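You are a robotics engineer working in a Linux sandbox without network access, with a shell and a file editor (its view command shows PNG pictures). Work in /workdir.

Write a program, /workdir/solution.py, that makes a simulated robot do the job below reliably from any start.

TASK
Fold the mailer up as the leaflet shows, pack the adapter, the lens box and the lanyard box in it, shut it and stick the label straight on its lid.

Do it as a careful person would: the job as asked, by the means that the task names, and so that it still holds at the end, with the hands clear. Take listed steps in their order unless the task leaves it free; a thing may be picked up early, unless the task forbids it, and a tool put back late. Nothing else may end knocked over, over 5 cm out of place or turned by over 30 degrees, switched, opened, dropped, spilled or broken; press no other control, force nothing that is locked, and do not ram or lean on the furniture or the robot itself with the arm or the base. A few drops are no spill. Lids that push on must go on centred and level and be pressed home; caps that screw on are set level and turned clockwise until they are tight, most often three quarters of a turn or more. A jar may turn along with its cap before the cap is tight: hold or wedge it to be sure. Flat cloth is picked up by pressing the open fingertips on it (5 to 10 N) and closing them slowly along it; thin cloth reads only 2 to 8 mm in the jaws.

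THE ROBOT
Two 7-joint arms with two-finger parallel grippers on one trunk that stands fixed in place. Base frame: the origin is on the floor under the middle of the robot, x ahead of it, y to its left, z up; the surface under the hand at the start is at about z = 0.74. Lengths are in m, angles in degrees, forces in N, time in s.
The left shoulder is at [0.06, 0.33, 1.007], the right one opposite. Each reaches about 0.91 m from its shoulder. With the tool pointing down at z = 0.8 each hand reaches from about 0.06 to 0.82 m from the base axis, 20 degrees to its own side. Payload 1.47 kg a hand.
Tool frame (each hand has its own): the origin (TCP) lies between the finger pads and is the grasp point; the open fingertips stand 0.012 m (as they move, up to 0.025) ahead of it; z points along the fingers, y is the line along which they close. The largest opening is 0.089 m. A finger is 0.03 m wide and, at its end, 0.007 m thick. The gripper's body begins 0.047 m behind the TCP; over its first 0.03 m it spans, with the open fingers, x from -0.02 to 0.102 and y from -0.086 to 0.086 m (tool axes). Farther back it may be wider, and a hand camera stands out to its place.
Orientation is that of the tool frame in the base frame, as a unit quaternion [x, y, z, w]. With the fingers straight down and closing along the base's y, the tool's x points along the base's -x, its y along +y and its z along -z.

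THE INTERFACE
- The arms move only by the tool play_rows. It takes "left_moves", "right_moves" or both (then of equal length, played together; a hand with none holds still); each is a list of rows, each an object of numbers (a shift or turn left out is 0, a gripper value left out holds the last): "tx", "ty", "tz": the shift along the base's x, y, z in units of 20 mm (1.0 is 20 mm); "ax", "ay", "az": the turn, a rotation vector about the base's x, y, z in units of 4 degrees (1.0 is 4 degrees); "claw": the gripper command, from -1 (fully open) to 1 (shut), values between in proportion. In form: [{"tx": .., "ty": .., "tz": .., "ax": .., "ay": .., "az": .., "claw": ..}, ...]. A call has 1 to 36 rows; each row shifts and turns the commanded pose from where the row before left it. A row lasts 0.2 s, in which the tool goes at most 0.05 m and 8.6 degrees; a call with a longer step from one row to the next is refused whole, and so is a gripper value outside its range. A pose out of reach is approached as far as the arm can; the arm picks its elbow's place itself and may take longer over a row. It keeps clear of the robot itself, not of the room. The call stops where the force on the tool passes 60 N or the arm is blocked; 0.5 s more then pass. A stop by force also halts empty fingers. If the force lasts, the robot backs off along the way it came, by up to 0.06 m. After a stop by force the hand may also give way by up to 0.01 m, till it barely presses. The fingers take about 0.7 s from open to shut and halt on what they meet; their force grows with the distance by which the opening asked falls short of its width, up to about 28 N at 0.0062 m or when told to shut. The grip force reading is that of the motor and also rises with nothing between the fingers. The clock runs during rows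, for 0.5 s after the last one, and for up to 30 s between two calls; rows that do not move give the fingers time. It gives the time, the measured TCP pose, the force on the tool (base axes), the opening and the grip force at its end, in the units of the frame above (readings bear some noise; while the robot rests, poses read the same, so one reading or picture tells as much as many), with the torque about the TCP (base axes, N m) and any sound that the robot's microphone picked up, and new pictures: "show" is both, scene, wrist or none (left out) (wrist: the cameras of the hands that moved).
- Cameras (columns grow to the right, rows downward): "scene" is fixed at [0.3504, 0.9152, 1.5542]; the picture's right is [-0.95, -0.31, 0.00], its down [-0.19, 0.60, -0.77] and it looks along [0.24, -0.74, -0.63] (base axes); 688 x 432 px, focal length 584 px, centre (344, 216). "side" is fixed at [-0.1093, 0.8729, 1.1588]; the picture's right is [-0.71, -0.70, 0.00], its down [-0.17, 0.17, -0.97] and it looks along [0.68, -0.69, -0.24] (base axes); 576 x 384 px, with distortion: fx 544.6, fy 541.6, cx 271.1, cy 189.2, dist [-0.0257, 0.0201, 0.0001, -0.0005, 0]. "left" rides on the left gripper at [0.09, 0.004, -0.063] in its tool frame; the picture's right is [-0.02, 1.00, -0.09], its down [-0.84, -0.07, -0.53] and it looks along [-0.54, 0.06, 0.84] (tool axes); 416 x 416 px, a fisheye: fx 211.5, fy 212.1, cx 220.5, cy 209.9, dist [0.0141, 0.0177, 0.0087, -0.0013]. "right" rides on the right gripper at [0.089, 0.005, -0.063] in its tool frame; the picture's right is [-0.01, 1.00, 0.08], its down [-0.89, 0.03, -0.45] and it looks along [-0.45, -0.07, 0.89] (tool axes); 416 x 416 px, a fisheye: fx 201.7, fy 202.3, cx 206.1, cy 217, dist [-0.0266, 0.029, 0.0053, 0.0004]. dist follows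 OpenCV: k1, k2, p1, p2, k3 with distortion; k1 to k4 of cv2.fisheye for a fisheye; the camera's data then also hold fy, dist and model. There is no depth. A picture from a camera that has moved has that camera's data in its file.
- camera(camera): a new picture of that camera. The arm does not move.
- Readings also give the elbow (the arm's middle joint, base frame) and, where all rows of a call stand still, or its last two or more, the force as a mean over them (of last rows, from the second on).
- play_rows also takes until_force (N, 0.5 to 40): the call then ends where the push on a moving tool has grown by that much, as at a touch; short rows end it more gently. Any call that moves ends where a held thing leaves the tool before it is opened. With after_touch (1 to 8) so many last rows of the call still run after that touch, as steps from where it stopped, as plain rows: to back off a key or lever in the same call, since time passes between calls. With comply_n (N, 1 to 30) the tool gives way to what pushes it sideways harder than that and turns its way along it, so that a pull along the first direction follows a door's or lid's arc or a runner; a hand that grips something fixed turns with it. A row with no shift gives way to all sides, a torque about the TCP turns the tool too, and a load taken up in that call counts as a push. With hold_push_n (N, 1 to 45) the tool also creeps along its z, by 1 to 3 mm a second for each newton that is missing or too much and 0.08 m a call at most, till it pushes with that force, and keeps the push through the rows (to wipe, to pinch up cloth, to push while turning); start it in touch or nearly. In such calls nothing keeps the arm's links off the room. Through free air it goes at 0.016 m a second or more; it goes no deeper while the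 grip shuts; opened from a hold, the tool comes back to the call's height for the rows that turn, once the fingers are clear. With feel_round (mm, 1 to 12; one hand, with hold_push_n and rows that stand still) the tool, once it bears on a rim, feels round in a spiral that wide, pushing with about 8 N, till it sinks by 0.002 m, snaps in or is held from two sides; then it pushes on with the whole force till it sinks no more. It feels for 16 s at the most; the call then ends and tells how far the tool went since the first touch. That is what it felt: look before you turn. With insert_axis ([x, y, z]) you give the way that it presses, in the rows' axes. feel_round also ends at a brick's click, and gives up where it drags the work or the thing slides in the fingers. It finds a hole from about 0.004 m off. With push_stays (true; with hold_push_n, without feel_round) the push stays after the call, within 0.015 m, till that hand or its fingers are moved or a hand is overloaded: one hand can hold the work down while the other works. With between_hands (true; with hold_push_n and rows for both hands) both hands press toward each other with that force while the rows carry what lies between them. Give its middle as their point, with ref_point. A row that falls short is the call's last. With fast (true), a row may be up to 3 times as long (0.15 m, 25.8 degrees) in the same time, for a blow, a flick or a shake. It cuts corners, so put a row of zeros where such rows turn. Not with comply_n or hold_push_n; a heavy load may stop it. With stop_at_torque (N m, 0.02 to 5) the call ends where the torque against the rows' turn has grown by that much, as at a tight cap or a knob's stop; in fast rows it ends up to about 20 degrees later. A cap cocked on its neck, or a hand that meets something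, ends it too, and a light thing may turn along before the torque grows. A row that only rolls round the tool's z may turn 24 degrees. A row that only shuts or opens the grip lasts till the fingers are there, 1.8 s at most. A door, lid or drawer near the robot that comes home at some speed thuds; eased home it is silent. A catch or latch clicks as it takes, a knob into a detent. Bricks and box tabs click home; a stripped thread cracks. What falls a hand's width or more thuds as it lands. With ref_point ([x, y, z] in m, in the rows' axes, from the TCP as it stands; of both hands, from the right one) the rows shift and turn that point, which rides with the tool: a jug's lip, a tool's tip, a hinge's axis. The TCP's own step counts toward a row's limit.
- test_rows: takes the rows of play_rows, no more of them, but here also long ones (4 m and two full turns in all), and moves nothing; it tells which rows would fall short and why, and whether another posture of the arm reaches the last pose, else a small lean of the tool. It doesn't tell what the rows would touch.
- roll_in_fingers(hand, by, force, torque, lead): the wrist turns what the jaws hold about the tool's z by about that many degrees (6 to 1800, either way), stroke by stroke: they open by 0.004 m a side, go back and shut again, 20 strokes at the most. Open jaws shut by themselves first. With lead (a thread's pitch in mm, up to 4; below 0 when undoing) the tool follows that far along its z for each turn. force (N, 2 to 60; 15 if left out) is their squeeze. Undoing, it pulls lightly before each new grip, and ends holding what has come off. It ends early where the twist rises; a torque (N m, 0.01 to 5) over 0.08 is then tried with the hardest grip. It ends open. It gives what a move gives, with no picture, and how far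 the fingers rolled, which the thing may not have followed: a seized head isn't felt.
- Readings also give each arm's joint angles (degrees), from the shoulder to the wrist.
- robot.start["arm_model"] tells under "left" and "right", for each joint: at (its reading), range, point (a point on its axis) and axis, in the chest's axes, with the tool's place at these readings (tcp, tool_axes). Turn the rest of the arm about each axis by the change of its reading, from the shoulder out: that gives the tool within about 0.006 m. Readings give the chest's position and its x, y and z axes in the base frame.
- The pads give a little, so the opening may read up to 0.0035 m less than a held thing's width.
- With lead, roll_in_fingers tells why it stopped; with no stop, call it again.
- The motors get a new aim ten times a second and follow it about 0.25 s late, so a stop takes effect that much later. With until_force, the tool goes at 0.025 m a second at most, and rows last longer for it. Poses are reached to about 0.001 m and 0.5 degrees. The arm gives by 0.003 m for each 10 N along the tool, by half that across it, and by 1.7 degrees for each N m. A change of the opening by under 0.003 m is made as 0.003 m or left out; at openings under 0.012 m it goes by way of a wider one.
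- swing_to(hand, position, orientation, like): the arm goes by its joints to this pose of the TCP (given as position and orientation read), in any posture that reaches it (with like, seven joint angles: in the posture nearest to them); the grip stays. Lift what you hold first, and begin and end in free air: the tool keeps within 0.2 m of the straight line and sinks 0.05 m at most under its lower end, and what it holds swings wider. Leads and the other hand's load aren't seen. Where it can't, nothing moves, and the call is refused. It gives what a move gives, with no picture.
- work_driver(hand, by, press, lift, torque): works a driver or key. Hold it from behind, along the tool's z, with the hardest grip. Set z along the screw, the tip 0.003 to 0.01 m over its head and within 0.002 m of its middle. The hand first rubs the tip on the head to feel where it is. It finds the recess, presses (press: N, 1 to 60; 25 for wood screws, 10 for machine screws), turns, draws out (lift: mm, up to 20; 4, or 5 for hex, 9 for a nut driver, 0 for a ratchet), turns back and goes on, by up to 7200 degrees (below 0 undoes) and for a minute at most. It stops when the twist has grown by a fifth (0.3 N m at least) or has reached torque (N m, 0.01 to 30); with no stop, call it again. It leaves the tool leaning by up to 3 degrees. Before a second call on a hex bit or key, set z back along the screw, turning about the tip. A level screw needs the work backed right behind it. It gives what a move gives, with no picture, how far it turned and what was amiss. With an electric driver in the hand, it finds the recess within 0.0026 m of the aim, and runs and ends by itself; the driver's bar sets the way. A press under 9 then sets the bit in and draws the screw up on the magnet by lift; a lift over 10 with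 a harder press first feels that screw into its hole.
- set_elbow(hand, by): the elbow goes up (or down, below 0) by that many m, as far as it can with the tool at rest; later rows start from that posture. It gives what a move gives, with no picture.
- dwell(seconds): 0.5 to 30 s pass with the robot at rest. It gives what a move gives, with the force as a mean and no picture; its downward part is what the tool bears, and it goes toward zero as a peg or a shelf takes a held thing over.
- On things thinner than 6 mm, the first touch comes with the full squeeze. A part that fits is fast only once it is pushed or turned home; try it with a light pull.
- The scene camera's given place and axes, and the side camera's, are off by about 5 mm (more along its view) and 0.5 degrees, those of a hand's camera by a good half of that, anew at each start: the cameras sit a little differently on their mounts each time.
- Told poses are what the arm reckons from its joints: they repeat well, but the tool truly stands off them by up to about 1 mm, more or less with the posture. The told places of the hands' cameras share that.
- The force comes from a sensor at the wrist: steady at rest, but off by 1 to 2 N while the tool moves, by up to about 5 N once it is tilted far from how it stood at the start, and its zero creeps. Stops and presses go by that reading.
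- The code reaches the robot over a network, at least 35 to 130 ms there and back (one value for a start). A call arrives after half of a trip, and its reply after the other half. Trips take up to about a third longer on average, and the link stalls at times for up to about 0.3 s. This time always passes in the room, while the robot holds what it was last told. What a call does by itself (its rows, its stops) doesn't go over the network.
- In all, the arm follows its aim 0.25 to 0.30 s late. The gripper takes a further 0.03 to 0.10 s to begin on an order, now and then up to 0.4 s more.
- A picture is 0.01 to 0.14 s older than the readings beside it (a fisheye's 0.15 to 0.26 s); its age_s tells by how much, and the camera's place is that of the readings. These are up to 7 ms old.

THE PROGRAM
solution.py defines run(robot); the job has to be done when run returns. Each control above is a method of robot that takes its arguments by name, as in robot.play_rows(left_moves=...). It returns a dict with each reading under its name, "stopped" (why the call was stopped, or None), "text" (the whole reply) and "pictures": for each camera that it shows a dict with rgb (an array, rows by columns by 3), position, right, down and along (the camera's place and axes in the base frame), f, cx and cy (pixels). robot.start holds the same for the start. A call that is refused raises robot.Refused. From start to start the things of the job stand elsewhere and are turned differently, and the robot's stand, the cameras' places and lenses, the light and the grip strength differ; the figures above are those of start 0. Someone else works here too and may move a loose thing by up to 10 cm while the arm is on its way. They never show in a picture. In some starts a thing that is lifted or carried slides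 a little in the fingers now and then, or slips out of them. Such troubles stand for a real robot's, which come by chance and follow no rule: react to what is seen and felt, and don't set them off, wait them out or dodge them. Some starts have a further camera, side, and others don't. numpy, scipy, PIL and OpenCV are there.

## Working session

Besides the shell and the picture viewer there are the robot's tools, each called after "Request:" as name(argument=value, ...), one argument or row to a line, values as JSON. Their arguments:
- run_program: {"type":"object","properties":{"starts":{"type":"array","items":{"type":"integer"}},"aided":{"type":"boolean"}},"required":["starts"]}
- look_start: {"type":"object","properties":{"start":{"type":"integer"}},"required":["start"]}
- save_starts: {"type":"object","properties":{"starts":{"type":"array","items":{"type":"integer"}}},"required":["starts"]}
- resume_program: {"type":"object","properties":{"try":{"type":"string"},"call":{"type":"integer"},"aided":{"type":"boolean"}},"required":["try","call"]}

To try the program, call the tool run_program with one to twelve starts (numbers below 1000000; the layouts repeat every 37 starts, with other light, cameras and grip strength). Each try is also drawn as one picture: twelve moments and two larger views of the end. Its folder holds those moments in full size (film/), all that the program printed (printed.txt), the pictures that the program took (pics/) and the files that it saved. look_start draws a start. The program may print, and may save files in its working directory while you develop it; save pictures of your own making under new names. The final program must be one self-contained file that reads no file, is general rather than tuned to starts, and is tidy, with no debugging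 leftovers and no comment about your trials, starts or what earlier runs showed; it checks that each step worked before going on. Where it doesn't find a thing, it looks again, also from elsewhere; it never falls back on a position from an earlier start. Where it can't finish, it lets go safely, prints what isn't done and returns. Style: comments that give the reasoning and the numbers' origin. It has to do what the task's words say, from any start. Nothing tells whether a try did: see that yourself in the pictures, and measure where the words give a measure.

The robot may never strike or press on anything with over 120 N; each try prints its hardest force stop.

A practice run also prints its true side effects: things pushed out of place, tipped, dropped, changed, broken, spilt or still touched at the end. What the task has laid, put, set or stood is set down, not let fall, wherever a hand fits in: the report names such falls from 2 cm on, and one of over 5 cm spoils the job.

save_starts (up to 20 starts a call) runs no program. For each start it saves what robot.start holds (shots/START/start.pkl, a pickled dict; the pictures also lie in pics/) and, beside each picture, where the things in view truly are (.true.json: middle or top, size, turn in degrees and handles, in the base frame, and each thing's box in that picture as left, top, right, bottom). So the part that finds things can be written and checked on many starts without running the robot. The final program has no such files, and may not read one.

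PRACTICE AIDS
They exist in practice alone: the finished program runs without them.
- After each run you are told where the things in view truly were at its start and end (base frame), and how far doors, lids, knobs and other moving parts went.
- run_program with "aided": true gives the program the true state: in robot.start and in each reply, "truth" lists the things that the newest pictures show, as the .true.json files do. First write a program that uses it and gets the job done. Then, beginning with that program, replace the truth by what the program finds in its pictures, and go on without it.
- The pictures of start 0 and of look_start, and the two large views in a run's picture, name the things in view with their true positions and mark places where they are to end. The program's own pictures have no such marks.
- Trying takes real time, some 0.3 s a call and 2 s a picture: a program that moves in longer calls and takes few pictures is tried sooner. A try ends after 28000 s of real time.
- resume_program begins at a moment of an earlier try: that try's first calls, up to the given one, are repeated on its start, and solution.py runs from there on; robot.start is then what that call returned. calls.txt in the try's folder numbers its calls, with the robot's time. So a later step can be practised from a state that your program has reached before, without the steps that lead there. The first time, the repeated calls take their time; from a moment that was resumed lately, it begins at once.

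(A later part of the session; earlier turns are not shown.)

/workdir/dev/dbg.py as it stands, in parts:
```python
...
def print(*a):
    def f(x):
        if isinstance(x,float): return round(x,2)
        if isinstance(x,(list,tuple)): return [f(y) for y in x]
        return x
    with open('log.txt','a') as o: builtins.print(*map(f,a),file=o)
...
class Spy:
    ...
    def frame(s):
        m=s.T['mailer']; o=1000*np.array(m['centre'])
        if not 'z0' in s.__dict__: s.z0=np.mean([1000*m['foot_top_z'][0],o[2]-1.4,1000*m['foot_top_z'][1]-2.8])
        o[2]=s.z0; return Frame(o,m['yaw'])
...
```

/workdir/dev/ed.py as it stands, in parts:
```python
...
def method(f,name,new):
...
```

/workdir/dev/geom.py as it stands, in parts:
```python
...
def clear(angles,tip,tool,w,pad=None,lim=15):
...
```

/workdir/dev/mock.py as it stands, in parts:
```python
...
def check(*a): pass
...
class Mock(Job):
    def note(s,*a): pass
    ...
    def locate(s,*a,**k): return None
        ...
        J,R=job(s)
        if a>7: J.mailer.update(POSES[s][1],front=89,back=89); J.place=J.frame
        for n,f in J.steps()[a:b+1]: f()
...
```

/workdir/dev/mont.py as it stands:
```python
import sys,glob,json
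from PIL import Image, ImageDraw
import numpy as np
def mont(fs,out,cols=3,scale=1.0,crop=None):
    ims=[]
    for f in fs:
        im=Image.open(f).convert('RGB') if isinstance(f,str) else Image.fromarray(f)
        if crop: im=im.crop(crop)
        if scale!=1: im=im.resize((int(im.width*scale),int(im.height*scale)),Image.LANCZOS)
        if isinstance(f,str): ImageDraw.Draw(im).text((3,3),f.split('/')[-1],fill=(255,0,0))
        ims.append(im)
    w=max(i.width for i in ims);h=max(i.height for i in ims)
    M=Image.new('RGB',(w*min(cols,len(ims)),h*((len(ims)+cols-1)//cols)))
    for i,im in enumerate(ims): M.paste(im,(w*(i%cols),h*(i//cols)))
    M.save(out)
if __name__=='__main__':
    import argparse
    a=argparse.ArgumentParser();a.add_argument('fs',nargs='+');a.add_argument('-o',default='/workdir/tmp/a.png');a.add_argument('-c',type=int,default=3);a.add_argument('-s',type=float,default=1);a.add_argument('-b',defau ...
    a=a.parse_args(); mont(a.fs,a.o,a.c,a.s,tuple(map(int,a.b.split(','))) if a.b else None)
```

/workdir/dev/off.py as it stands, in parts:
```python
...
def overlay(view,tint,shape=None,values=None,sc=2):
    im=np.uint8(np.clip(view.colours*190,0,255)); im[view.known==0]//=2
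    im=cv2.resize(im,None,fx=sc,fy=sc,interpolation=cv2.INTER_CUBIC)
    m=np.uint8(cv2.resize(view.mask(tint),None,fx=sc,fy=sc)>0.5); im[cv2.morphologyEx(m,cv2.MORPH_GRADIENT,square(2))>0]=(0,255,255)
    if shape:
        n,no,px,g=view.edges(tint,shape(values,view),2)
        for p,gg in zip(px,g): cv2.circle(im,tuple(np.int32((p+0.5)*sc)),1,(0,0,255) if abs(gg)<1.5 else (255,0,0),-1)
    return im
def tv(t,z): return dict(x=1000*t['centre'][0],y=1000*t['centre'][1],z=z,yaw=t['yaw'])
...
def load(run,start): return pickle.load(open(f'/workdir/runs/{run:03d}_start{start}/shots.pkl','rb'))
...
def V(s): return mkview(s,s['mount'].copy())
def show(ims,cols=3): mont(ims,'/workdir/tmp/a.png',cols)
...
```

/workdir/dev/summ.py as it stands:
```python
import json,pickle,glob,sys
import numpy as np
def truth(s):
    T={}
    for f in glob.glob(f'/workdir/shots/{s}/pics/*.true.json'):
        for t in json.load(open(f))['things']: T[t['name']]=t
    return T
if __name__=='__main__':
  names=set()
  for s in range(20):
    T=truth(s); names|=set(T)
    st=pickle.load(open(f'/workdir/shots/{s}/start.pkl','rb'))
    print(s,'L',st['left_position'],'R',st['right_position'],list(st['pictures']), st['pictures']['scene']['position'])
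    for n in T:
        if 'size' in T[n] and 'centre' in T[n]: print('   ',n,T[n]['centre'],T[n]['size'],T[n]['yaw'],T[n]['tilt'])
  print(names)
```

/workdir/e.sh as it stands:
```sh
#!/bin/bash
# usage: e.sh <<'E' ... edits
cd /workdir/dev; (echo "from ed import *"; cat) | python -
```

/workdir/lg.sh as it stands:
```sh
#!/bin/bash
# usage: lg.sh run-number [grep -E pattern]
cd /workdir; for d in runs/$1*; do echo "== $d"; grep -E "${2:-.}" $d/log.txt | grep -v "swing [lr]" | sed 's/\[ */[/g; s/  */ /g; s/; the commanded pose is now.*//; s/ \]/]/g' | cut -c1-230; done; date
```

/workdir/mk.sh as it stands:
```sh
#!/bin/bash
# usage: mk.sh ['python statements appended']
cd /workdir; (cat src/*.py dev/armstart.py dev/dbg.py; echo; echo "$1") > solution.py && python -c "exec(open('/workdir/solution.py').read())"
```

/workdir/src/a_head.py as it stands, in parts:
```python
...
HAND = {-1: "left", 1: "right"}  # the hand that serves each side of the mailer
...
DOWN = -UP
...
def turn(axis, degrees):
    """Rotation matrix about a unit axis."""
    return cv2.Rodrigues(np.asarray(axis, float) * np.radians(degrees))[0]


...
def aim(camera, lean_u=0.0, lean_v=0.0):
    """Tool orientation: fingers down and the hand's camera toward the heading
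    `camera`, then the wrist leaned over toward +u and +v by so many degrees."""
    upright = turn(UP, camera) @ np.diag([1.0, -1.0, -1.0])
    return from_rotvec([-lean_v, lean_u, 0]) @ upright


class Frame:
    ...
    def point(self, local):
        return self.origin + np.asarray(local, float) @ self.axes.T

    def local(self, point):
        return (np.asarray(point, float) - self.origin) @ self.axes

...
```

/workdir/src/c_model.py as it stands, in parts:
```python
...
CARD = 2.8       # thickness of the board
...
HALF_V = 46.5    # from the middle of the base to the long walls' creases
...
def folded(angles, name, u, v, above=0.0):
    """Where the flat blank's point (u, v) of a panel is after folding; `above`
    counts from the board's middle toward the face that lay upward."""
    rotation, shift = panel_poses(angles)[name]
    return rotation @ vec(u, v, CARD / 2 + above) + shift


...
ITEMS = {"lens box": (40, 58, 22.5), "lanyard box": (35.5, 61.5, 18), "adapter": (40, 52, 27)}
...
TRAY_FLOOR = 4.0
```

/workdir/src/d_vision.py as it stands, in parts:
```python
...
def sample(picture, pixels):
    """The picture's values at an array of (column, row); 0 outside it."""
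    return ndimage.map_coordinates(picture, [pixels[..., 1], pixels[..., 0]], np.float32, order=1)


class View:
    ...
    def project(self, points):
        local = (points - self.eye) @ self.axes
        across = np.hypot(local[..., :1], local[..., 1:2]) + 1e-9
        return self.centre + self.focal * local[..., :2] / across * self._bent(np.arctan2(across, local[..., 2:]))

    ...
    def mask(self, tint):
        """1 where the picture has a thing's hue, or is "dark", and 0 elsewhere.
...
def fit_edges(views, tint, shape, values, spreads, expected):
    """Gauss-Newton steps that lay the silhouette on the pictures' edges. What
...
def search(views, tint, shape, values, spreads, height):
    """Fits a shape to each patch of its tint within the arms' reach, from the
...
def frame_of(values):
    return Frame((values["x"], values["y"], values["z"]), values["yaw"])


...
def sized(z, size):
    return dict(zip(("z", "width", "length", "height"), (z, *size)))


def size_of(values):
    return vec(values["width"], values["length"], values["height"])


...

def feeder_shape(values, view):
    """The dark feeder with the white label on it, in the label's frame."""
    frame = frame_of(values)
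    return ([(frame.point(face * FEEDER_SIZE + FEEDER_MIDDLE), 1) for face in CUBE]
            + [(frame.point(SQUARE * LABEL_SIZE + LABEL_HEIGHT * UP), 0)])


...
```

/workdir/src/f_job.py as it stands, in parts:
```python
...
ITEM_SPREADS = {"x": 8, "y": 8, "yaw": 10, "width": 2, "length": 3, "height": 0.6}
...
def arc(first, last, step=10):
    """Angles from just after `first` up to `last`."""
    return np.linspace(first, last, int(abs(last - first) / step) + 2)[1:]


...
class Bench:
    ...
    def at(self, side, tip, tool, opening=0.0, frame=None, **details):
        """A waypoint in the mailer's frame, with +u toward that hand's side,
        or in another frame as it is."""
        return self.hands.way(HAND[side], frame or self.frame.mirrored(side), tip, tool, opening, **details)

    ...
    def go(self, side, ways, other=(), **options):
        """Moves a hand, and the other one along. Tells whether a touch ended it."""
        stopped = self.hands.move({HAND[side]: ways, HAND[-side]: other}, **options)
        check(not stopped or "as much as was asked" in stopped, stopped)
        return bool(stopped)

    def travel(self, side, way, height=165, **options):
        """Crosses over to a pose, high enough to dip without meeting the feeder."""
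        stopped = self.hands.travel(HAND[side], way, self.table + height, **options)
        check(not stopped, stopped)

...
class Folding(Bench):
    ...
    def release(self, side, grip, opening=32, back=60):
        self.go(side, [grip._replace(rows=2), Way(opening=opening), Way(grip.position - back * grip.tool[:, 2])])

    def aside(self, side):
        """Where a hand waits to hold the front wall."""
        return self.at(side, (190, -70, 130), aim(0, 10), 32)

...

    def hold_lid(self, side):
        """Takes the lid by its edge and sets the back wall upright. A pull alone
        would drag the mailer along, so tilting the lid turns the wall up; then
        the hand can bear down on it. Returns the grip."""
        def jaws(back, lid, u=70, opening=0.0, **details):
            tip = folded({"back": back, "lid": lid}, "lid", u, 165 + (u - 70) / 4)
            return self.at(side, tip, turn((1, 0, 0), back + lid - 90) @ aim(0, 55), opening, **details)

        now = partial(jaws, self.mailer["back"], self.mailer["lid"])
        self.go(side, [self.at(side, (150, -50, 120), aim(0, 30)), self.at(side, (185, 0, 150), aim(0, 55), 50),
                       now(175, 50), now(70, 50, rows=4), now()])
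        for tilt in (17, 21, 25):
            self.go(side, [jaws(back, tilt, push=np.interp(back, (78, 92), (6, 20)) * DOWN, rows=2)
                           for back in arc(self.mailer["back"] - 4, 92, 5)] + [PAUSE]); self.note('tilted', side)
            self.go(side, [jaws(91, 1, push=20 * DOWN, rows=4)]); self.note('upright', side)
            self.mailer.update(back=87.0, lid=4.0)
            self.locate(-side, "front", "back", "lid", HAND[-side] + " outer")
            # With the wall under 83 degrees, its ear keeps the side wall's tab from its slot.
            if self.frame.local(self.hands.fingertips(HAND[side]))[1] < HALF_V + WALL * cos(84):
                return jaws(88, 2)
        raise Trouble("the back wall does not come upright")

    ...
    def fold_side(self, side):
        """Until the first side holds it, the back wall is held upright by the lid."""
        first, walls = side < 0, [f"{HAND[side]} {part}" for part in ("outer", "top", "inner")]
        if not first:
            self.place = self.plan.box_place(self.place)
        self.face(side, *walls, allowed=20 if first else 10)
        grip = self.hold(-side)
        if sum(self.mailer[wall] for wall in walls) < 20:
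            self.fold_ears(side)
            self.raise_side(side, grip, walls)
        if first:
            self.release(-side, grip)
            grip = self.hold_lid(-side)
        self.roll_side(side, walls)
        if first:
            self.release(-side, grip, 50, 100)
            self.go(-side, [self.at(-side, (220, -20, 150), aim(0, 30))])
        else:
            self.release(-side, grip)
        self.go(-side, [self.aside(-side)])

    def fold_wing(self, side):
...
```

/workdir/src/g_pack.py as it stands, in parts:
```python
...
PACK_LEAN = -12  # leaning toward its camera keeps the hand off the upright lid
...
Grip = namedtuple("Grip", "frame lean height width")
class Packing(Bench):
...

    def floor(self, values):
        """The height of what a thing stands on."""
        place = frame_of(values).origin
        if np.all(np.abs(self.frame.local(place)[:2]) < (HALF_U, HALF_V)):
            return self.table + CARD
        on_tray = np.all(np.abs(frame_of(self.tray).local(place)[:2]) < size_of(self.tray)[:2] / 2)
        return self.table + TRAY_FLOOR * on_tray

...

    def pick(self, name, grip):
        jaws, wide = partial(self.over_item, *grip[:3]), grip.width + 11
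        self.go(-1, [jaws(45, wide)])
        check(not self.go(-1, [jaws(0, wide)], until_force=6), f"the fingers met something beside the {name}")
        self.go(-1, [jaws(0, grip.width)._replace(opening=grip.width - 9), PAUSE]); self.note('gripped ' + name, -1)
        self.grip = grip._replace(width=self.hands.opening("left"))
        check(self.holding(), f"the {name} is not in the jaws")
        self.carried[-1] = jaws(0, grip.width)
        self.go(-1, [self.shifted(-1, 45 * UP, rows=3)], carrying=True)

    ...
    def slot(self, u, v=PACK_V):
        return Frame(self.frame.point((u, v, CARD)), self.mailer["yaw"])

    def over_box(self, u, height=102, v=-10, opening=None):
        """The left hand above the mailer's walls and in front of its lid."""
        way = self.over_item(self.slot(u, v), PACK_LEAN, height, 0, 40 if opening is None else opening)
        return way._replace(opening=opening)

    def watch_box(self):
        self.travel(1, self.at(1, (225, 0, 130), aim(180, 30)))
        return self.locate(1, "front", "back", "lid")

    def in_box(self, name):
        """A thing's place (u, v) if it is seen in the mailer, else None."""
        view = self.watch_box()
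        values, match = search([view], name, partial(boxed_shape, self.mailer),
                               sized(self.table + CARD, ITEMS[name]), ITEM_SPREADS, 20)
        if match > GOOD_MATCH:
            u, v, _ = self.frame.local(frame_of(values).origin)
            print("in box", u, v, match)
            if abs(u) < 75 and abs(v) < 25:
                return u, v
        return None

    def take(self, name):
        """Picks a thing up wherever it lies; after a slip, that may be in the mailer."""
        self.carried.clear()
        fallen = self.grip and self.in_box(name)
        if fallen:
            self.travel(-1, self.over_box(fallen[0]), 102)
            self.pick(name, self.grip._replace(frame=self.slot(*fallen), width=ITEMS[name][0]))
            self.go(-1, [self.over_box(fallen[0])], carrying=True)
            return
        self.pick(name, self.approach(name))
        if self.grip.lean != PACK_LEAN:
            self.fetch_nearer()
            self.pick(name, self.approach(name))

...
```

Request:
resume_program(
  try="072_start3",
  call=98,
  aided=true,
)

```text
start 3: the program ran to its end; ended at 619 s after 241 calls; force stops 0; side effects: none; picture: runs/075_start3/film.png
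truly, at the start (base frame, m): mailer middle [0.532, 0.009, 0.741], turned -115.0 degrees; adapter middle [0.497, 0.399, 0.756], turned 119.0 degrees; mailer inside top [0.535, 0.008, 0.743], turned -115.0 degrees; lens box middle [0.401, 0.361, 0.755], turned 22.0 degrees; lanyard box middle [0.597, 0.384, 0.752], turned -85.0 degrees; label middle [0.628, -0.334, 0.815], turned -52.0 degrees; mailer right front ear middle [0.418, -0.058, 0.741], turned to -0.0 degrees (shut 90.0, open 0.0); mailer right outer wall middle [0.479, -0.101, 0.741], turned to -0.0 degrees (shut 90.0, open 0.0); mailer right wall top middle [0.466, -0.131, 0.741], turned to -0.0 degrees (shut 90.0, open 0.0); mailer front wall middle [0.464, 0.042, 0.741], turned to 0.0 degrees (shut 90.0, open 0.0); mailer right inner wall middle [0.452, -0.159, 0.741], turned to -0.0 degrees (shut 90.0, open 0.0); mailer right back ear middle [0.552, -0.122, 0.741], turned to 0.0 degrees (shut 90.0, open 0.0); mailer back wall middle [0.6, -0.023, 0.741], turned to -0.0 degrees (shut 90.0, open 0.0); picking tray middle [0.505, 0.377, 0.744], turned -78.0 degrees; mailer right lid wing middle [0.623, -0.147, 0.741], turned to 0.0 degrees (shut 90.0, open 0.0); mailer left front ear middle [0.512, 0.14, 0.741], turned to -0.0 degrees (shut 90.0, open 0.0)
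truly, at the end (base frame, m): mailer middle [0.608, -0.001, 0.741], turned -109.0 degrees; adapter middle [0.499, 0.407, 0.756], turned 122.0 degrees; mailer inside top [0.612, -0.002, 0.743], turned -109.0 degrees; lens box middle [0.61, -0.045, 0.754], turned -109.0 degrees; lanyard box middle [0.6, 0.396, 0.752], turned -82.0 degrees; label middle [0.628, -0.334, 0.815], turned -52.0 degrees; mailer right wall top middle [0.579, -0.086, 0.799], turned to 94.0 degrees (shut 90.0, open 0.0); mailer lid middle [0.694, -0.03, 0.834], turned to 6.5 degrees (shut 90.0, open 0.0); mailer tuck flap middle [0.718, -0.038, 0.899], turned to -0.2 degrees (shut 90.0, open 0.0); mailer front wall middle [0.564, 0.015, 0.77], turned to 89.7 degrees (shut 90.0, open 0.0); mailer right inner wall middle [0.58, -0.082, 0.771], turned to 85.3 degrees (shut 90.0, open 0.0); mailer right lid wing middle [0.66, -0.127, 0.834], turned to 0.2 degrees (shut 90.0, open 0.0); mailer right outer wall middle [0.577, -0.089, 0.77], turned to 89.5 degrees (shut 90.0, open 0.0); mailer right front ear middle [0.553, -0.077, 0.769], turned to 89.4 degrees (shut 90.0, open 0.0); mailer right back ear middle [0.618, -0.099, 0.775], turned to 89.1 degrees (shut 90.0, open 0.0); mailer back wall middle [0.665, -0.02, 0.767], turned to 61.6 degrees (shut 90.0, open 0.0)
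truly, parts that move: mailer right front ear turns from 90 (shut) to 0 (open) degrees: -0 at the start, -12.9 to 150.8 on the way, 89.4 at the end; mailer right outer wall turns from 90 (shut) to 0 (open) degrees: -0 at the start, -0 to 90.5 on the way, 89.5 at the end; mailer right wall top turns from 90 (shut) to 0 (open) degrees: -0 at the start, -0.3 to 95.1 on the way, 94 at the end; mailer front wall turns from 90 (shut) to 0 (open) degrees: 0 at the start, 0 to 101.2 on the way, 89.7 at the end; mailer right inner wall turns from 90 (shut) to 0 (open) degrees: -0 at the start, -0 to 106.7 on the way, 85.3 at the end; mailer right back ear turns from 90 (shut) to 0 (open) degrees: 0 at the start, -8.8 to 146 on the way, 89.1 at the end; mailer back wall turns from 90 (shut) to 0 (open) degrees: -0 at the start, -0 to 142.8 on the way, 61.6 at the end; mailer right lid wing turns from 90 (shut) to 0 (open) degrees: 0 at the start, -3.8 to 1.4 on the way, 0.2 at the end
```

```bash
cd /workdir && ./lg.sh 075
```

```text
== runs/075_start3
## 4 fold the back wall call 98 t=190
 104 loc l m0.89/293 mv [0 0 0] d[-0.1 -0.3 -0.5] t0 F(83) B(-0) lid(1) 
 108 under L [-64 227 17] w0.0 [0 0 0] d[-6.1 -0.2 0.5] t17 F=90 RBE=4 RO=10 
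 112 held L [-49 219 43] w0.0 [-1 0 -2] R [26 -16 5] w0.0 [0 1 30] d[-4.1 -2.2 0.5] t0 B=14 lid=10 
 114 up L [-50 46 170] w0.0 [-1 3 -1] R [27 -15 5] w0.0 [1 -5 32] d[-1.7 3.9 -4.5] t0 B=91 lid=7 
 120 loc r m0.77/199 mv [5 -7 5] d[0.9 -1.8 0.1] t0 B=45(43) lid=1(2) 
 124 held L [-53 197 75] w0.0 [0 0 0] R [177 -4 4] w69.6 [-1 -3 32] d[0.6 -3.8 0.1] t0 
 127 pressed L [59 10 38] w0.0 [-2 6 30] R [176 -4 4] w69.1 [0 -2 30] d[-0. -0.7 -0.9] t0 B=143 
 [129] STOP stopped in row 4 (right hand): the held thing left the tool
 134 loc l m0.69/212 mv [-3 -2 0] d[-2.6 -1.7 -0.3] t0 B(79) lid(3) 
## 5 fold the left side call 134 t=278
 138 loc l m0.80/209 mv [1 1 0] d[-1.5 -0.3 -0.] t0 LI=0(1) LO=0(-1) LT=-0(1) F(80) B(80) lid(1) 
 146 loc l m0.78/211 mv [-1 1 0] d[-2. -0.7 -0.] t0 LI=0(-0) LO=0(-1) LT=-0(1) F(83) B(78) lid(1) 
 150 front ear L [-75 -25 27] w0.0 [-1 1 0] R [44 -48 24] w3.1 [-1 0 7] d[-0.9 0.3 -0.] t0 F=89 LFE=150 
 153 back ear L [-77 32 27] w0.0 [-1 0 0] R [43 -47 24] w3.1 [0 0 8] d[-3. -0.7 1.] t0 B=70 F=89 LBE=137 LFE=85 
 159 loc l m0.94/173 mv [1 0 0] d[-0.6 -0.2 0.] t0 B=69(71) F=89(87) lid=1(-2) 
ears [86, 76]
 162 under L [-195 -11 50] w0.0 [0 0 0] R [47 -47 46] w2.9 [-1 0 4] d[-6.7 -1.1 0.] t14 RT=8 
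 164 90 L [-102 -9 93] w0.0 [-1 0 0] R [43 -47 24] w2.9 [0 0 7] d[-0.6 0.8 0.] t0 LFE=89 LO=88 
 167 loc l m0.92/183 mv [0 0 0] d[-0.8 -0.4 0.1] t0 B=69(71) F=88(87) LI=1(-0) LT=1(1) lid(-2) LO(45) 
 171 tilted R [68 22 115] w3.1 [-1 2 18] d[-1.8 -3.3 0.1] t0 B=93 lid=18 
 173 upright R [69 41 119] w3.1 [-1 0 19] d[-0.8 -3.4 0.1] t0 B=92 
 175 loc l m0.87/212 mv [1 3 0] d[0.2 -0.5 0.1] t0 B=92(93) lid=2(-1) F(83) LO(42) 
 178 45 L [-100 16 92] w56.4 [-2 0 1] R [69 59 117] w3.1 [0 1 16] d[-1.1 20.5 -0.9] t5 LBE=92 LFE=94 LI=16 LO=91 LT=27 LW=-4 lid=18 
 180 130 L [-79 15 36] w48.5 [0 1 3] R [68 61 117] w3.1 [-1 1 15] d[-1.4 20.5 0.1] t0 B=74 LBE=90 LFE=90 LO=90 LT=78 LW=-4 lid=19 
 182 seat L [-90 16 29] w10.1 [-4 -3 20] R [68 59 117] w3.1 [1 2 14] d[-2.5 18.5 0.1] t0 B=73 LBE=90 LFE=90 LI=102 LO=90 LT=79 LW=-4 lid=20 
 [183] play_rows: ['heard: click']
 184 home L [-109 17 119] w0.0 [0 0 0] R [68 63 116] w3.1 [-1 1 14] d[-0.4 23.5 0.1] t1 LBE=89 LFE=89 LI=94 LO=90 LT=85 LW=-4 lid=21 
## 6 fold the right side call 190 t=381
 197 loc r m0.85/200 mv [-1 -25 -3] d[0.2 1.1 -0.4] t0 LW=-4 RI=1(0) RO=0(3) RT=1(1) F(86) B(73) lid(8) 
 205 loc r m0.79/196 mv [0 1 0] d[0. 1. -0.3] t0 LW=-4 RI=1(-0) RO=0(0) RT=1(2) F(87) B(72) lid(9) 
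 209 front ear L [-45 -47 25] w3.1 [-1 -1 8] R [73 -23 26] w0.0 [0 1 0] d[-0. 1. 0.7] t0 RFE=151 
 212 back ear L [-46 -48 25] w3.1 [0 1 6] R [72 36 26] w0.0 [0 -1 1] d[1. -2. -0.3] t0 RBE=146 RFE=86 
 218 loc r m0.87/159 mv [-1 1 0] d[-1. -0.1 -0.5] t0 B=68(70) F=89(88) lid=9(5) 
ears [86, 80]
 221 under R [192 -11 50] w0.0 [-1 0 1] d[4. 0.9 -0.5] t17 
 223 90 L [-46 -47 25] w2.9 [0 1 8] R [100 -10 93] w0.0 [0 0 1] d[-1. 0.9 -0.5] t1 RFE=89 RO=90 
 226 loc r m0.84/171 mv [1 -1 0] d[-1. 0.3 -0.5] t1 B=68(69) F=89(88) RI=1(-2) RT=1(1) lid(7) RO(46) 
 229 45 L [-46 -47 25] w2.9 [-2 0 10] R [99 -7 92] w56.4 [2 0 1] d[-0. 0.3 -0.5] t0 RFE=90 RI=13 RO=90 RT=29 
 231 130 L [-45 -47 25] w2.9 [0 0 9] R [79 -7 37] w47.3 [1 0 3] d[-0. 0.3 -0.5] t0 RBE=90 RFE=90 RI=42 RO=90 RT=95 
 233 seat L [-46 -47 24] w3.1 [-2 1 7] R [90 -6 27] w10.1 [3 -3 16] d[1. -0.7 -0.5] t0 RBE=90 RFE=90 RI=107 RO=90 RT=74 
 [234] play_rows: ['heard: click']
 235 home L [-46 -47 24] w2.9 [0 0 7] R [109 -8 119] w0.0 [0 0 0] d[-0. 0.3 -0.5] t0 RI=85 RO=90 RT=94 
 pose [496.3 30. 739.8] -90.52
## 7 pack the lens box call 240 t=486
 252 gripped lens box L [-332 -94 12] w40.1 [1 1 3] d[-0. 1.3 -0.5] t0 
 257 loc r m0.90/159 mv [0 -1 0] d[0. 0.5 -0.6] t0 LW=-4 F(88) B(69) lid(6) 
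 259 over L [42 -5 87] w39.1 [0 1 0] d[0. 0.5 -0.6] t0 len[42 -5 88]y-1t1
 261 set L [41 3 14] w39.1 [0 1 1] d[-1. -0.5 -0.6] t0 len[41 3 14]y-1t1
 267 loc r m0.89/157 mv [0 1 0] d[-0.7 0.1 -0.8] t0 LW=-4 F(88) B(69) lid(6) len[41 3 14]y-1t0
TROUBLE Trouble('the lens box is not in the mailer')
 268 fail L [-212 -39 105] w46.3 [0 1 0] d[-0.7 0.1 -0.8] t0 LW=-4 len[41 3 14]y-1t0
 269 fail R [223 -3 129] w0.0 [-1 0 0] d[-0.7 0.1 -0.8] t0 LW=-4 len[41 3 14]y-1t0
 281 loc r m0.89/159 mv [0 0 0] d[-0.3 0.1 -0.9] t0 LW=-4 F(88) B(69) lid(6) len[41 3 14]y-1t0
TROUBLE Trouble('the fingers met something beside the lens box')
 298 fail L [52 -48 61] w30.7 [0 1 1] d[18.1 -69.7 17.1] t0 len[41 5 14]y0t0
 299 fail R [232 -4 129] w0.0 [0 0 1] d[18.1 -69.7 17.1] t0 len[41 4 14]y0t0
 311 loc r m0.94/145 mv [1 73 -18] d[-0.3 1. -0.4] t0 B=68(69) F=90(88) lid=8(5) len[41 5 14]y0t0
TROUBLE Trouble('the fingers met something beside the lens box')
 327 fail L [33 -30 28] w44.4 [0 1 0] d[-12.2 -44.4 0.6] t0 B=62 len[42 17 14]y0t0
 328 fail R [223 -45 129] w0.0 [-1 0 1] d[-12.2 -44.4 0.6] t0 B=62 len[42 17 14]y0t0
FAILED Trouble('the fingers met something beside the lens box')
 339 fail L [30 -11 130] w60.5 [0 0 0] d[-13.8 -46. 0.6] t0 B=62 len[41 16 14]y0t0
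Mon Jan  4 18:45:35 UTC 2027
```

```bash
cd /workdir/dev && cat > ../tmp/t.py <<'E'
exec(open('/workdir/dev/off.py').read())
ims=[]
for run,st,n,name in((75,3,267,'lens box'),):
  for s in load(run,st):
    if s['n']==n:
        v=V(s); M=s['prior']; sh=partial(boxed_shape,M)
        f=search([v],name,sh,sized(M['z']+CARD,ITEMS[name]),ITEM_SPREADS,20); print(f.match,f.values and frame_of(M).local(frame_of(f.values).origin))
        t={**sized(M['z']+CARD,ITEMS[name]),**tv(s['T'][name],M['z']+CARD)}
        ims+=[overlay(v,name,sh,t)]; print(fit_edges([v],name,sh,t,ITEM_SPREADS,t).match)
S=[s for s in load(70,0) if s['hand']=='right' and s['stage']==10]; ims.append(overlay(V(S[-1]),'adapter'))
show(ims,2)
E
python ../tmp/t.py
```

```text
0.5183673469387755 [41.5  5.6  2.8]
0.4666666666666667
```

View /workdir/tmp/a.png

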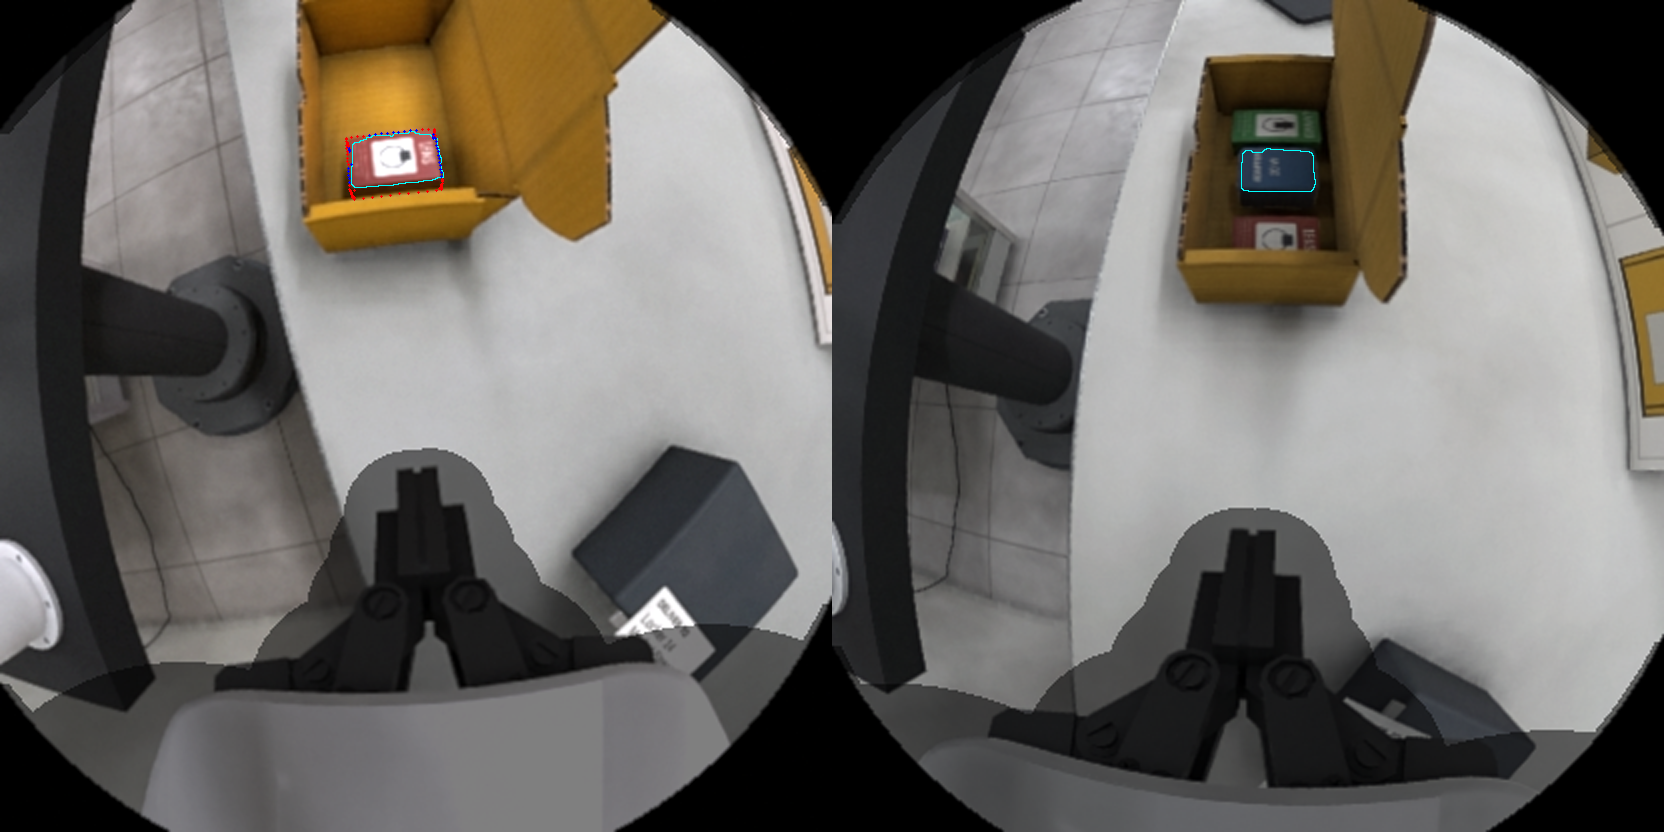

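```bash
cd /workdir && ./e.sh <<'E'
method('d','boxed_shape','')
sub('d','''


def feeder_shape''','''

def feeder_shape''') if '\n\n\n\ndef feeder_shape' in open('/workdir/src/d_vision.py').read() else 0
method('g','in_box','''
    def in_box(self, name):
        """A thing's place (u, v) if it lies in the mailer, else None. In that
        shade only its top shows its colour, and a wall may hide half of it."""
        view, (width, length, height) = self.watch_box(), ITEMS[name]
        spots = np.array(list(product(range(-80, 81), range(-44, 45), [CARD + height])))
        seen = spots[sample(view.mask(name), view.project(self.frame.point(spots))) > 0.5]
        print("in box", len(seen) / width / length, seen.mean(axis=0) if len(seen) else 0)
        return tuple(seen.mean(axis=0)[:2]) if len(seen) > width * length / 4 else None
''')
method('g','floor','''
    def floor(self, values):
        """The height of what a thing stands on."""
        on_tray = np.abs(frame_of(self.tray).local(frame_of(values).origin)) < size_of(self.tray) / 2
        return self.table + TRAY_FLOOR * all(on_tray[:2])
''')
sub('g','self.at(1, (225, 0, 130), aim(180, 30))','self.at(1, (190, 0, 135), aim(180, 45))',
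'''    def pick(self, name, grip):
        jaws, wide = partial(self.over_item, *grip[:3]), grip.width + 11
''','''    def pick(self, name, grip, spare=11):
        jaws, wide = partial(self.over_item, *grip[:3]), grip.width + spare
''','''            self.travel(-1, self.over_box(fallen[0]), 102)
            self.pick(name, self.grip._replace(frame=self.slot(*fallen), width=ITEMS[name][0]))
''','''            self.travel(-1, self.over_box(-210, v=-40), 120)
            self.go(-1, [self.over_box(-130, v=-20), self.over_box(fallen[0])])
            self.pick(name, Grip(self.slot(*fallen), PACK_LEAN, self.grip.height, ITEMS[name][0]), 16)
''')
method('f','hold_lid','''
    def hold_back(self, side):
        """Reaches in over the flat ear and under the wing, takes the back wall
        by its end and sets it upright. Returns the grip."""
        def jaws(angle, back=0.0, opening=0.0, **details):
            tool = turn((1, 0, 0), angle - 90) @ aim(180, 64)
            tip = folded({"back": angle}, "back", 78, HALF_V + 33)
            return self.at(side, tip - back * tool[:, 2], tool, opening, **details)

        now = partial(jaws, self.mailer["back"])
        self.go(side, [self.aside(side)])
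        self.travel(side, now(110, 46), 130)
        self.go(side, [now(70, 46), now(0, 46, rows=5), now(), now(push=7 * DOWN, rows=2)]); self.note('on', side)
        self.go(side, [jaws(angle, push=7 * DOWN, rows=2) for angle in arc(self.mailer["back"], 92, 6)]); self.note('upright', side)
        self.mailer["back"] = 89.0
        self.locate(-side, "front", "back", "lid", HAND[-side] + " outer")
        # At less than this, its ear lifts the side wall's tab out of reach of the slot.
        check(self.mailer["back"] > 83, "the back wall does not come upright")
        return jaws(89)
''')
sub('f','''            grip = self.hold_lid(-side)
''','''            grip = self.hold_back(-side)
''','''            self.release(-side, grip, 50, 100)
            self.go(-side, [self.at(-side, (220, -20, 150), aim(0, 30))])
        else:
            self.release(-side, grip)
        self.go(-side, [self.aside(-side)])
''','''            self.release(-side, grip, 46, 110)
        else:
            self.release(-side, grip)
            self.go(-side, [self.aside(-side)])
''','"""Until the first side holds it, the back wall is held upright by the lid."""','"""Until the first side holds it, the back wall has to be held upright."""')
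E
cd dev; cat > ../tmp/t.py <<'E'
exec(open('/workdir/dev/geom.py').read())
for B,w in((70,46),(70,3),(90,3),(90,46)):
  for u,r,l in((78,33,64),(80,31,64),(80,33,68)):
    tool=turn((1,0,0),B-90)@aim(180,l); A={'back':B,'front':83,'right back ear':-10*(w>10)}
    print(B,w,u,r,l,[x for x in clear(A,folded({'back':B},'back',u,HALF_V+r),tool,w,lim=10).split(', ') if 'finger' not in x or w>10])
E
python ../tmp/t.py;  timeout 500 python mock.py 5 6 0 3 7 11 14 15 20 24 27 31 36
```

```text
70 46 78 33 64 ['body/right wing 9', 'finger+/table 10']
70 46 80 31 64 ['finger+/table 8']
70 46 80 33 68 ['finger+/table 9']
70 3 78 33 64 ['link+/right back ear 3', 'link-/right back ear 3', 'body/right wing 9']
70 3 80 31 64 ['link+/right back ear 3', 'link-/right back ear 3']
70 3 80 33 68 ['link+/right back ear 3', 'link-/right back ear 3']
90 3 78 33 64 ['link+/right back ear 3', 'link-/right back ear 3', 'body/right wing 9']
90 3 80 31 64 ['link+/right back ear 3', 'link-/right back ear 3']
90 3 80 33 68 ['link+/right back ear 3', 'link-/right back ear 3']
90 46 78 33 64 ['body/right wing 9']
90 46 80 31 64 ['']
90 46 80 33 68 ['']Traceback (most recent call last):
  File "/workdir/dev/mock.py", line 51, in <module>
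    for n,f in J.steps()[a:b+1]: f()
                                 ~^^
  File "/workdir/src/f_job.py", line 528, in fold_side
    self.face(side, *walls, allowed=20 if first else 10)
    ~~~~~~~~~^^^^^^^^^^^^^^^^^^^^^^^^^^^^^^^^^^^^^^^^^^^
  File "/workdir/src/f_job.py", line 303, in face
    self.place_blank()
    ~~~~~~~~~~~~~~~~^^
  File "/workdir/src/f_job.py", line 269, in place_blank
    carry = self.plan.next_carry(self.frame)
            ^^^^^^^^^^^^^^^^^^^^
AttributeError: type object 'P' has no attribute 'next_carry'
```

```bash
cd /workdir && ./e.sh <<'E'
sub('f','@ aim(180, 64)','@ aim(180, 65)','78, HALF_V + 33)','77, HALF_V + 35)')
sub('/workdir/dev/mock.py',"        if a>7: J.mailer.update(POSES[s][1]","        if a>3: J.mailer['front']=82\n        if a>4: J.mailer['back']=72\n        if a>6: J.mailer.update(POSES[s][1]","[a>7]","[a>6]")
E
cd dev; timeout 500 python mock.py 5 6 0 3 7 11 14 15 20 24 27 31 36; cd ..; ./mk.sh 'FIRST=5;LOAD="/workdir/runs/075_start3/state5.pkl";EXTRA=hang'
```

```text
0 [555, -15, -90] 183 
3 [495, 15, -90] 183 fold_ears:451 LJ3 72; fold_ears:452 LJ3 67; fold_ears:451 RJ3 74; fold_ears:452 RJ3 69; fold_ears:454 RJ3 68
7 [450, -30, -97] 186 fold_ears:451 LJ3 71; fold_ears:452 LJ3 66; fold_ears:451 RJ3 85; fold_ears:452 RJ3 73; fold_ears:454 RJ3 110; station:100 RJ3 119
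11 [555, 135, -90] 186 
14 [570, -165, -90] 176 
15 [510, 165, -82] 184 fold_ears:451 LJ3 68; roll_side:509 LJ3 76; roll_side:511 LJ3 72; station:100 LJ3 75
20 [570, 0, -90] 181 
24 [525, -150, -90] 182 station:100 LJ3 67
27 [555, -105, -82] 179 fold_ears:454 LJ3 68; station:100 LJ3 74
31 [495, 90, -90] 186 fold_ears:451 LJ3 68; roll_side:509 LJ3 84; roll_side:511 LJ3 109; roll_side:512 LJ3 120; roll_side:513 LJ3 131; roll_side:515 LJ3 135; roll_side:520 LJ3 120; station:100 LJ3 119
36 [570, 60, -90] 172 
```

Request:
resume_program(
  try="075_start3",
  call=134,
  aided=true,
)

```text
start 3: the program ran to its end; ended at 545 s after 148 calls; force stops 0; side effects: none; picture: runs/076_start3/film.png
truly, at the start (base frame, m): mailer middle [0.532, 0.009, 0.741], turned -115.0 degrees; adapter middle [0.497, 0.399, 0.756], turned 119.0 degrees; mailer inside top [0.535, 0.008, 0.743], turned -115.0 degrees; lens box middle [0.401, 0.361, 0.755], turned 22.0 degrees; lanyard box middle [0.597, 0.384, 0.752], turned -85.0 degrees; label middle [0.628, -0.334, 0.815], turned -52.0 degrees; mailer right front ear middle [0.418, -0.058, 0.741], turned to -0.0 degrees (shut 90.0, open 0.0); mailer right outer wall middle [0.479, -0.101, 0.741], turned to -0.0 degrees (shut 90.0, open 0.0); mailer right wall top middle [0.466, -0.131, 0.741], turned to -0.0 degrees (shut 90.0, open 0.0); mailer front wall middle [0.464, 0.042, 0.741], turned to 0.0 degrees (shut 90.0, open 0.0); mailer right inner wall middle [0.452, -0.159, 0.741], turned to -0.0 degrees (shut 90.0, open 0.0); mailer right back ear middle [0.552, -0.122, 0.741], turned to 0.0 degrees (shut 90.0, open 0.0); mailer back wall middle [0.6, -0.023, 0.741], turned to -0.0 degrees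 (shut 90.0, open 0.0); picking tray middle [0.505, 0.377, 0.744], turned -78.0 degrees; mailer right lid wing middle [0.623, -0.147, 0.741], turned to 0.0 degrees (shut 90.0, open 0.0); mailer left front ear middle [0.512, 0.14, 0.741], turned to -0.0 degrees (shut 90.0, open 0.0)
truly, at the end (base frame, m): mailer middle [0.488, 0.017, 0.741], turned -90.0 degrees; adapter middle [0.497, 0.399, 0.756], turned 119.0 degrees; mailer inside top [0.492, 0.017, 0.743], turned -90.0 degrees; lens box middle [0.401, 0.361, 0.755], turned 22.0 degrees; lanyard box middle [0.597, 0.384, 0.752], turned -85.0 degrees; label middle [0.628, -0.334, 0.815], turned -52.0 degrees; mailer right lid wing middle [0.553, -0.086, 0.842], turned to -6.0 degrees (shut 90.0, open 0.0); mailer right back ear middle [0.538, -0.093, 0.768], turned to 0.4 degrees (shut 90.0, open 0.0); mailer right inner wall middle [0.487, -0.169, 0.744], turned to 1.1 degrees (shut 90.0, open 0.0); mailer right wall top middle [0.488, -0.138, 0.742], turned to 1.1 degrees (shut 90.0, open 0.0); mailer tuck flap middle [0.564, 0.017, 0.912], turned to -0.2 degrees (shut 90.0, open 0.0); mailer left lid wing middle [0.552, 0.12, 0.842], turned to -1.2 degrees (shut 90.0, open 0.0); mailer right outer wall middle [0.488, -0.106, 0.742], turned to 0.7 degrees (shut 90.0, open 0.0); mailer left inner wall middle [0.489, 0.152, 0.809], turned to -4.7 degrees (shut 90.0, open 0.0); mailer right front ear middle [0.434, -0.092, 0.768], turned to -12.8 degrees (shut 90.0, open 0.0); mailer lid middle [0.552, 0.017, 0.843], turned to -0.6 degrees (shut 90.0, open 0.0)
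truly, parts that move: mailer right front ear turns from 90 (shut) to 0 (open) degrees: -0 at the start, -12.9 to -0 on the way, -12.8 at the end; mailer right outer wall turns from 90 (shut) to 0 (open) degrees: -0 at the start, -0 to 10.4 on the way, 0.7 at the end; mailer right wall top turns from 90 (shut) to 0 (open) degrees: -0 at the start, -0.3 to 9.3 on the way, 1.1 at the end; mailer front wall turns from 90 (shut) to 0 (open) degrees: 0 at the start, 0 to 101.2 on the way, 84.5 at the end; mailer right inner wall turns from 90 (shut) to 0 (open) degrees: -0 at the start, -0 to 3 on the way, 1.1 at the end; mailer right back ear turns from 90 (shut) to 0 (open) degrees: 0 at the start, -8.8 to 4.3 on the way, 0.4 at the end; mailer back wall turns from 90 (shut) to 0 (open) degrees: -0 at the start, -0 to 142.8 on the way, 80.8 at the end; mailer right lid wing turns from 90 (shut) to 0 (open) degrees: 0 at the start, -8 to 1.4 on the way, -6 at the end
```

```bash
cd /workdir && ./lg.sh 076 | grep -vE " (front ear|back ear|under|90) "
```

```text
== runs/076_start3
## 5 fold the left side call 134 t=278
 138 loc l m0.79/205 mv [1 1 0] d[-1.6 -0.6 -0.] t0 LI=0(1) LO=0(-1) LT=-0(2) F(80) B(80) lid(1) 
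 146 loc l m0.80/207 mv [0 0 0] d[-1.7 -0.5 -0.2] t0 LI=0(1) LO=0(-1) LT=-0(2) F(83) B(79) lid(1) 
 159 loc l m0.92/169 mv [1 0 0] d[0.5 0.3 -0.] t0 B=70(72) F=88(87) lid=1(-3) 
ears [86, 78]
 167 loc l m0.92/186 mv [0 0 0] d[-1. 0.3 -0.2] t0 B=70(72) F=88(87) LI=1(-1) LT=1(2) lid(-2) LO(45) 
 173 on R [74 56 31] w2.9 [-2 1 2] d[-1.9 1.3 -0.2] t0 
 175 upright R [74 45 33] w3.1 [-1 0 1] d[-0.9 3.3 -0.2] t0 B=92 
 177 loc l m0.86/198 mv [1 -4 0] d[0.4 -0.3 -0.3] t0 B=92(93) lid=0(-3) F(83) LO(42) 
 180 45 L [-92 4 96] w59.3 [1 1 3] d[8.6 6.4 -1.3] t1 LBE=89 LI=23 LO=88 LT=12 
 182 130 L [-78 -6 37] w48.7 [1 0 4] d[-0.6 -0.3 -0.3] t0 LBE=89 LFE=89 LI=68 LO=90 LT=69 
 184 seat L [-90 -6 25] w9.6 [-1 -2 12] d[-1.6 -1.2 -0.3] t0 LBE=90 LFE=90 LI=114 LO=90 LT=65 
 186 home L [-111 -7 120] w0.0 [0 0 0] d[-0.6 -0.3 -0.3] t0 LI=62 LT=36 
TROUBLE Trouble("the side wall's tab has not clicked home")
 187 fail L [-111 -7 120] w0.0 [0 0 0] d[-0.6 -0.3 -0.3] t0 LI=62 LT=36 
 188 fail R [74 45 33] w2.9 [-1 0 2] d[-0.6 -0.3 -0.3] t0 LI=62 LT=36 
 202 loc l m0.86/227 mv [-2 -4 -1] d[-0.7 -0.7 -0.4] t0 LBE=78 LI=62(64) LO=50(51) LT=36(30) F(83) B(80) lid(-2) 
 209 on R [74 51 36] w2.9 [-2 1 7] d[-1.7 -0.7 -0.4] t0 
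 211 upright R [73 44 37] w2.9 [-1 1 7] d[-1.7 0.3 -0.4] t0 B=92 
 213 loc l m0.81/193 mv [0 -1 0] d[-2.8 -1.2 -0.5] t0 B=92(90) lid=-0(3) F(83) LO(50) 
 216 45 L [-73 -6 69] w70.1 [-1 0 0] R [73 45 36] w2.9 [-1 1 7] d[-2.8 -0.2 -0.5] t0 LO=77 LT=34 
 218 130 L [-80 -5 50] w60.5 [-2 -1 24] R [73 44 37] w2.9 [0 2 6] d[-3.8 -2.2 -0.5] t0 LFE=92 LI=93 LO=75 LT=27 
 220 seat L [-82 -5 35] w59.5 [3 0 20] R [73 45 36] w3.1 [-5 1 5] d[2.2 -0.2 0.5] t0 LI=103 LO=73 LT=17 
 222 home L [-80 -6 120] w59.3 [9 4 -11] R [91 46 42] w3.1 [-10 -4 13] d[27.1 3.3 0.5] t20 LI=103 LT=19 RT=9 RW=-8 
TROUBLE Trouble("the side wall's tab has not clicked home")
 223 fail L [-80 -6 120] w59.3 [9 4 -11] R [91 46 42] w3.1 [-10 -4 13] d[27.1 3.3 0.5] t20 LI=103 LT=18 RT=9 RW=-8 
 224 fail L [-80 -6 120] w59.3 [9 4 -11] R [91 46 42] w3.1 [-10 -4 13] d[27.1 3.3 0.5] t20 LI=103 LT=18 RT=9 RW=-8 
 239 loc l m0.84/244 mv [-14 -4 -1] d[-0.5 -0.3 -0.2] t0 LBE=77 LI=62(45) LO=46(45) LT=25(41) RW=-6 F(83) B(80) lid(2) 
 248 loc l m0.87/229 mv [-1 -1 0] d[-0.6 -0.5 -0.3] t0 LBE=77 LI=62(49) LO=46(46) LT=25(36) RW=-6 F(83) B(78) lid(1) 
 255 on R [75 54 35] w3.1 [-2 0 7] d[-1.6 -0.5 0.7] t0 LI=62 LT=25 RW=-6 
 257 upright R [76 45 36] w3.1 [-1 0 7] d[-1.6 0.6 -0.3] t0 B=92 LI=62 RW=-6 
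 259 loc l m0.89/188 mv [1 -1 0] d[-0.6 -0.9 -0.4] t0 B=92(91) LI=62 lid=1(1) RW=-6 F(83) LO(46) 
 262 45 L [-72 -6 70] w70.1 [-1 0 0] R [75 45 36] w2.9 [-1 1 7] d[-1.6 -0.9 -0.4] t0 LO=78 LT=26 RW=-6 
 264 130 L [-83 -4 50] w51.1 [-4 -2 28] R [76 45 36] w3.1 [1 1 6] d[-3.6 -1.9 -0.4] t0 LFE=80 LI=40 LT=78 RW=-6 
 266 seat L [-110 -5 27] w34.8 [-14 -2 21] R [75 45 36] w3.1 [10 3 8] d[-12.7 -3.5 -1.4] t0 LFE=80 LI=-19 LO=11 LT=153 RW=-6 
 [267] STOP stopped in row 6 (left hand): the held thing left the tool
 269 home L [-108 -2 119] w3.6 [0 0 -2] R [76 45 36] w3.1 [0 1 6] d[1.4 1. -1.4] t2 LI=-16 RW=-6 
TROUBLE Trouble("the side wall's tab has not clicked home")
 270 fail L [-108 -2 119] w3.6 [0 0 -2] R [76 45 36] w3.1 [0 1 6] d[1.4 1. -1.4] t2 LI=-16 RW=-6 
 271 fail R [76 45 36] w3.1 [0 1 6] d[1.4 1. -1.4] t2 LI=-16 RW=-6 
FAILED Trouble("the side wall's tab has not clicked home")
 282 fail L [-107 -19 217] w19.9 [0 1 0] d[2.4 2.1 0.6] t0 LI=-5 RW=-6 
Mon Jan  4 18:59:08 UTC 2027
```

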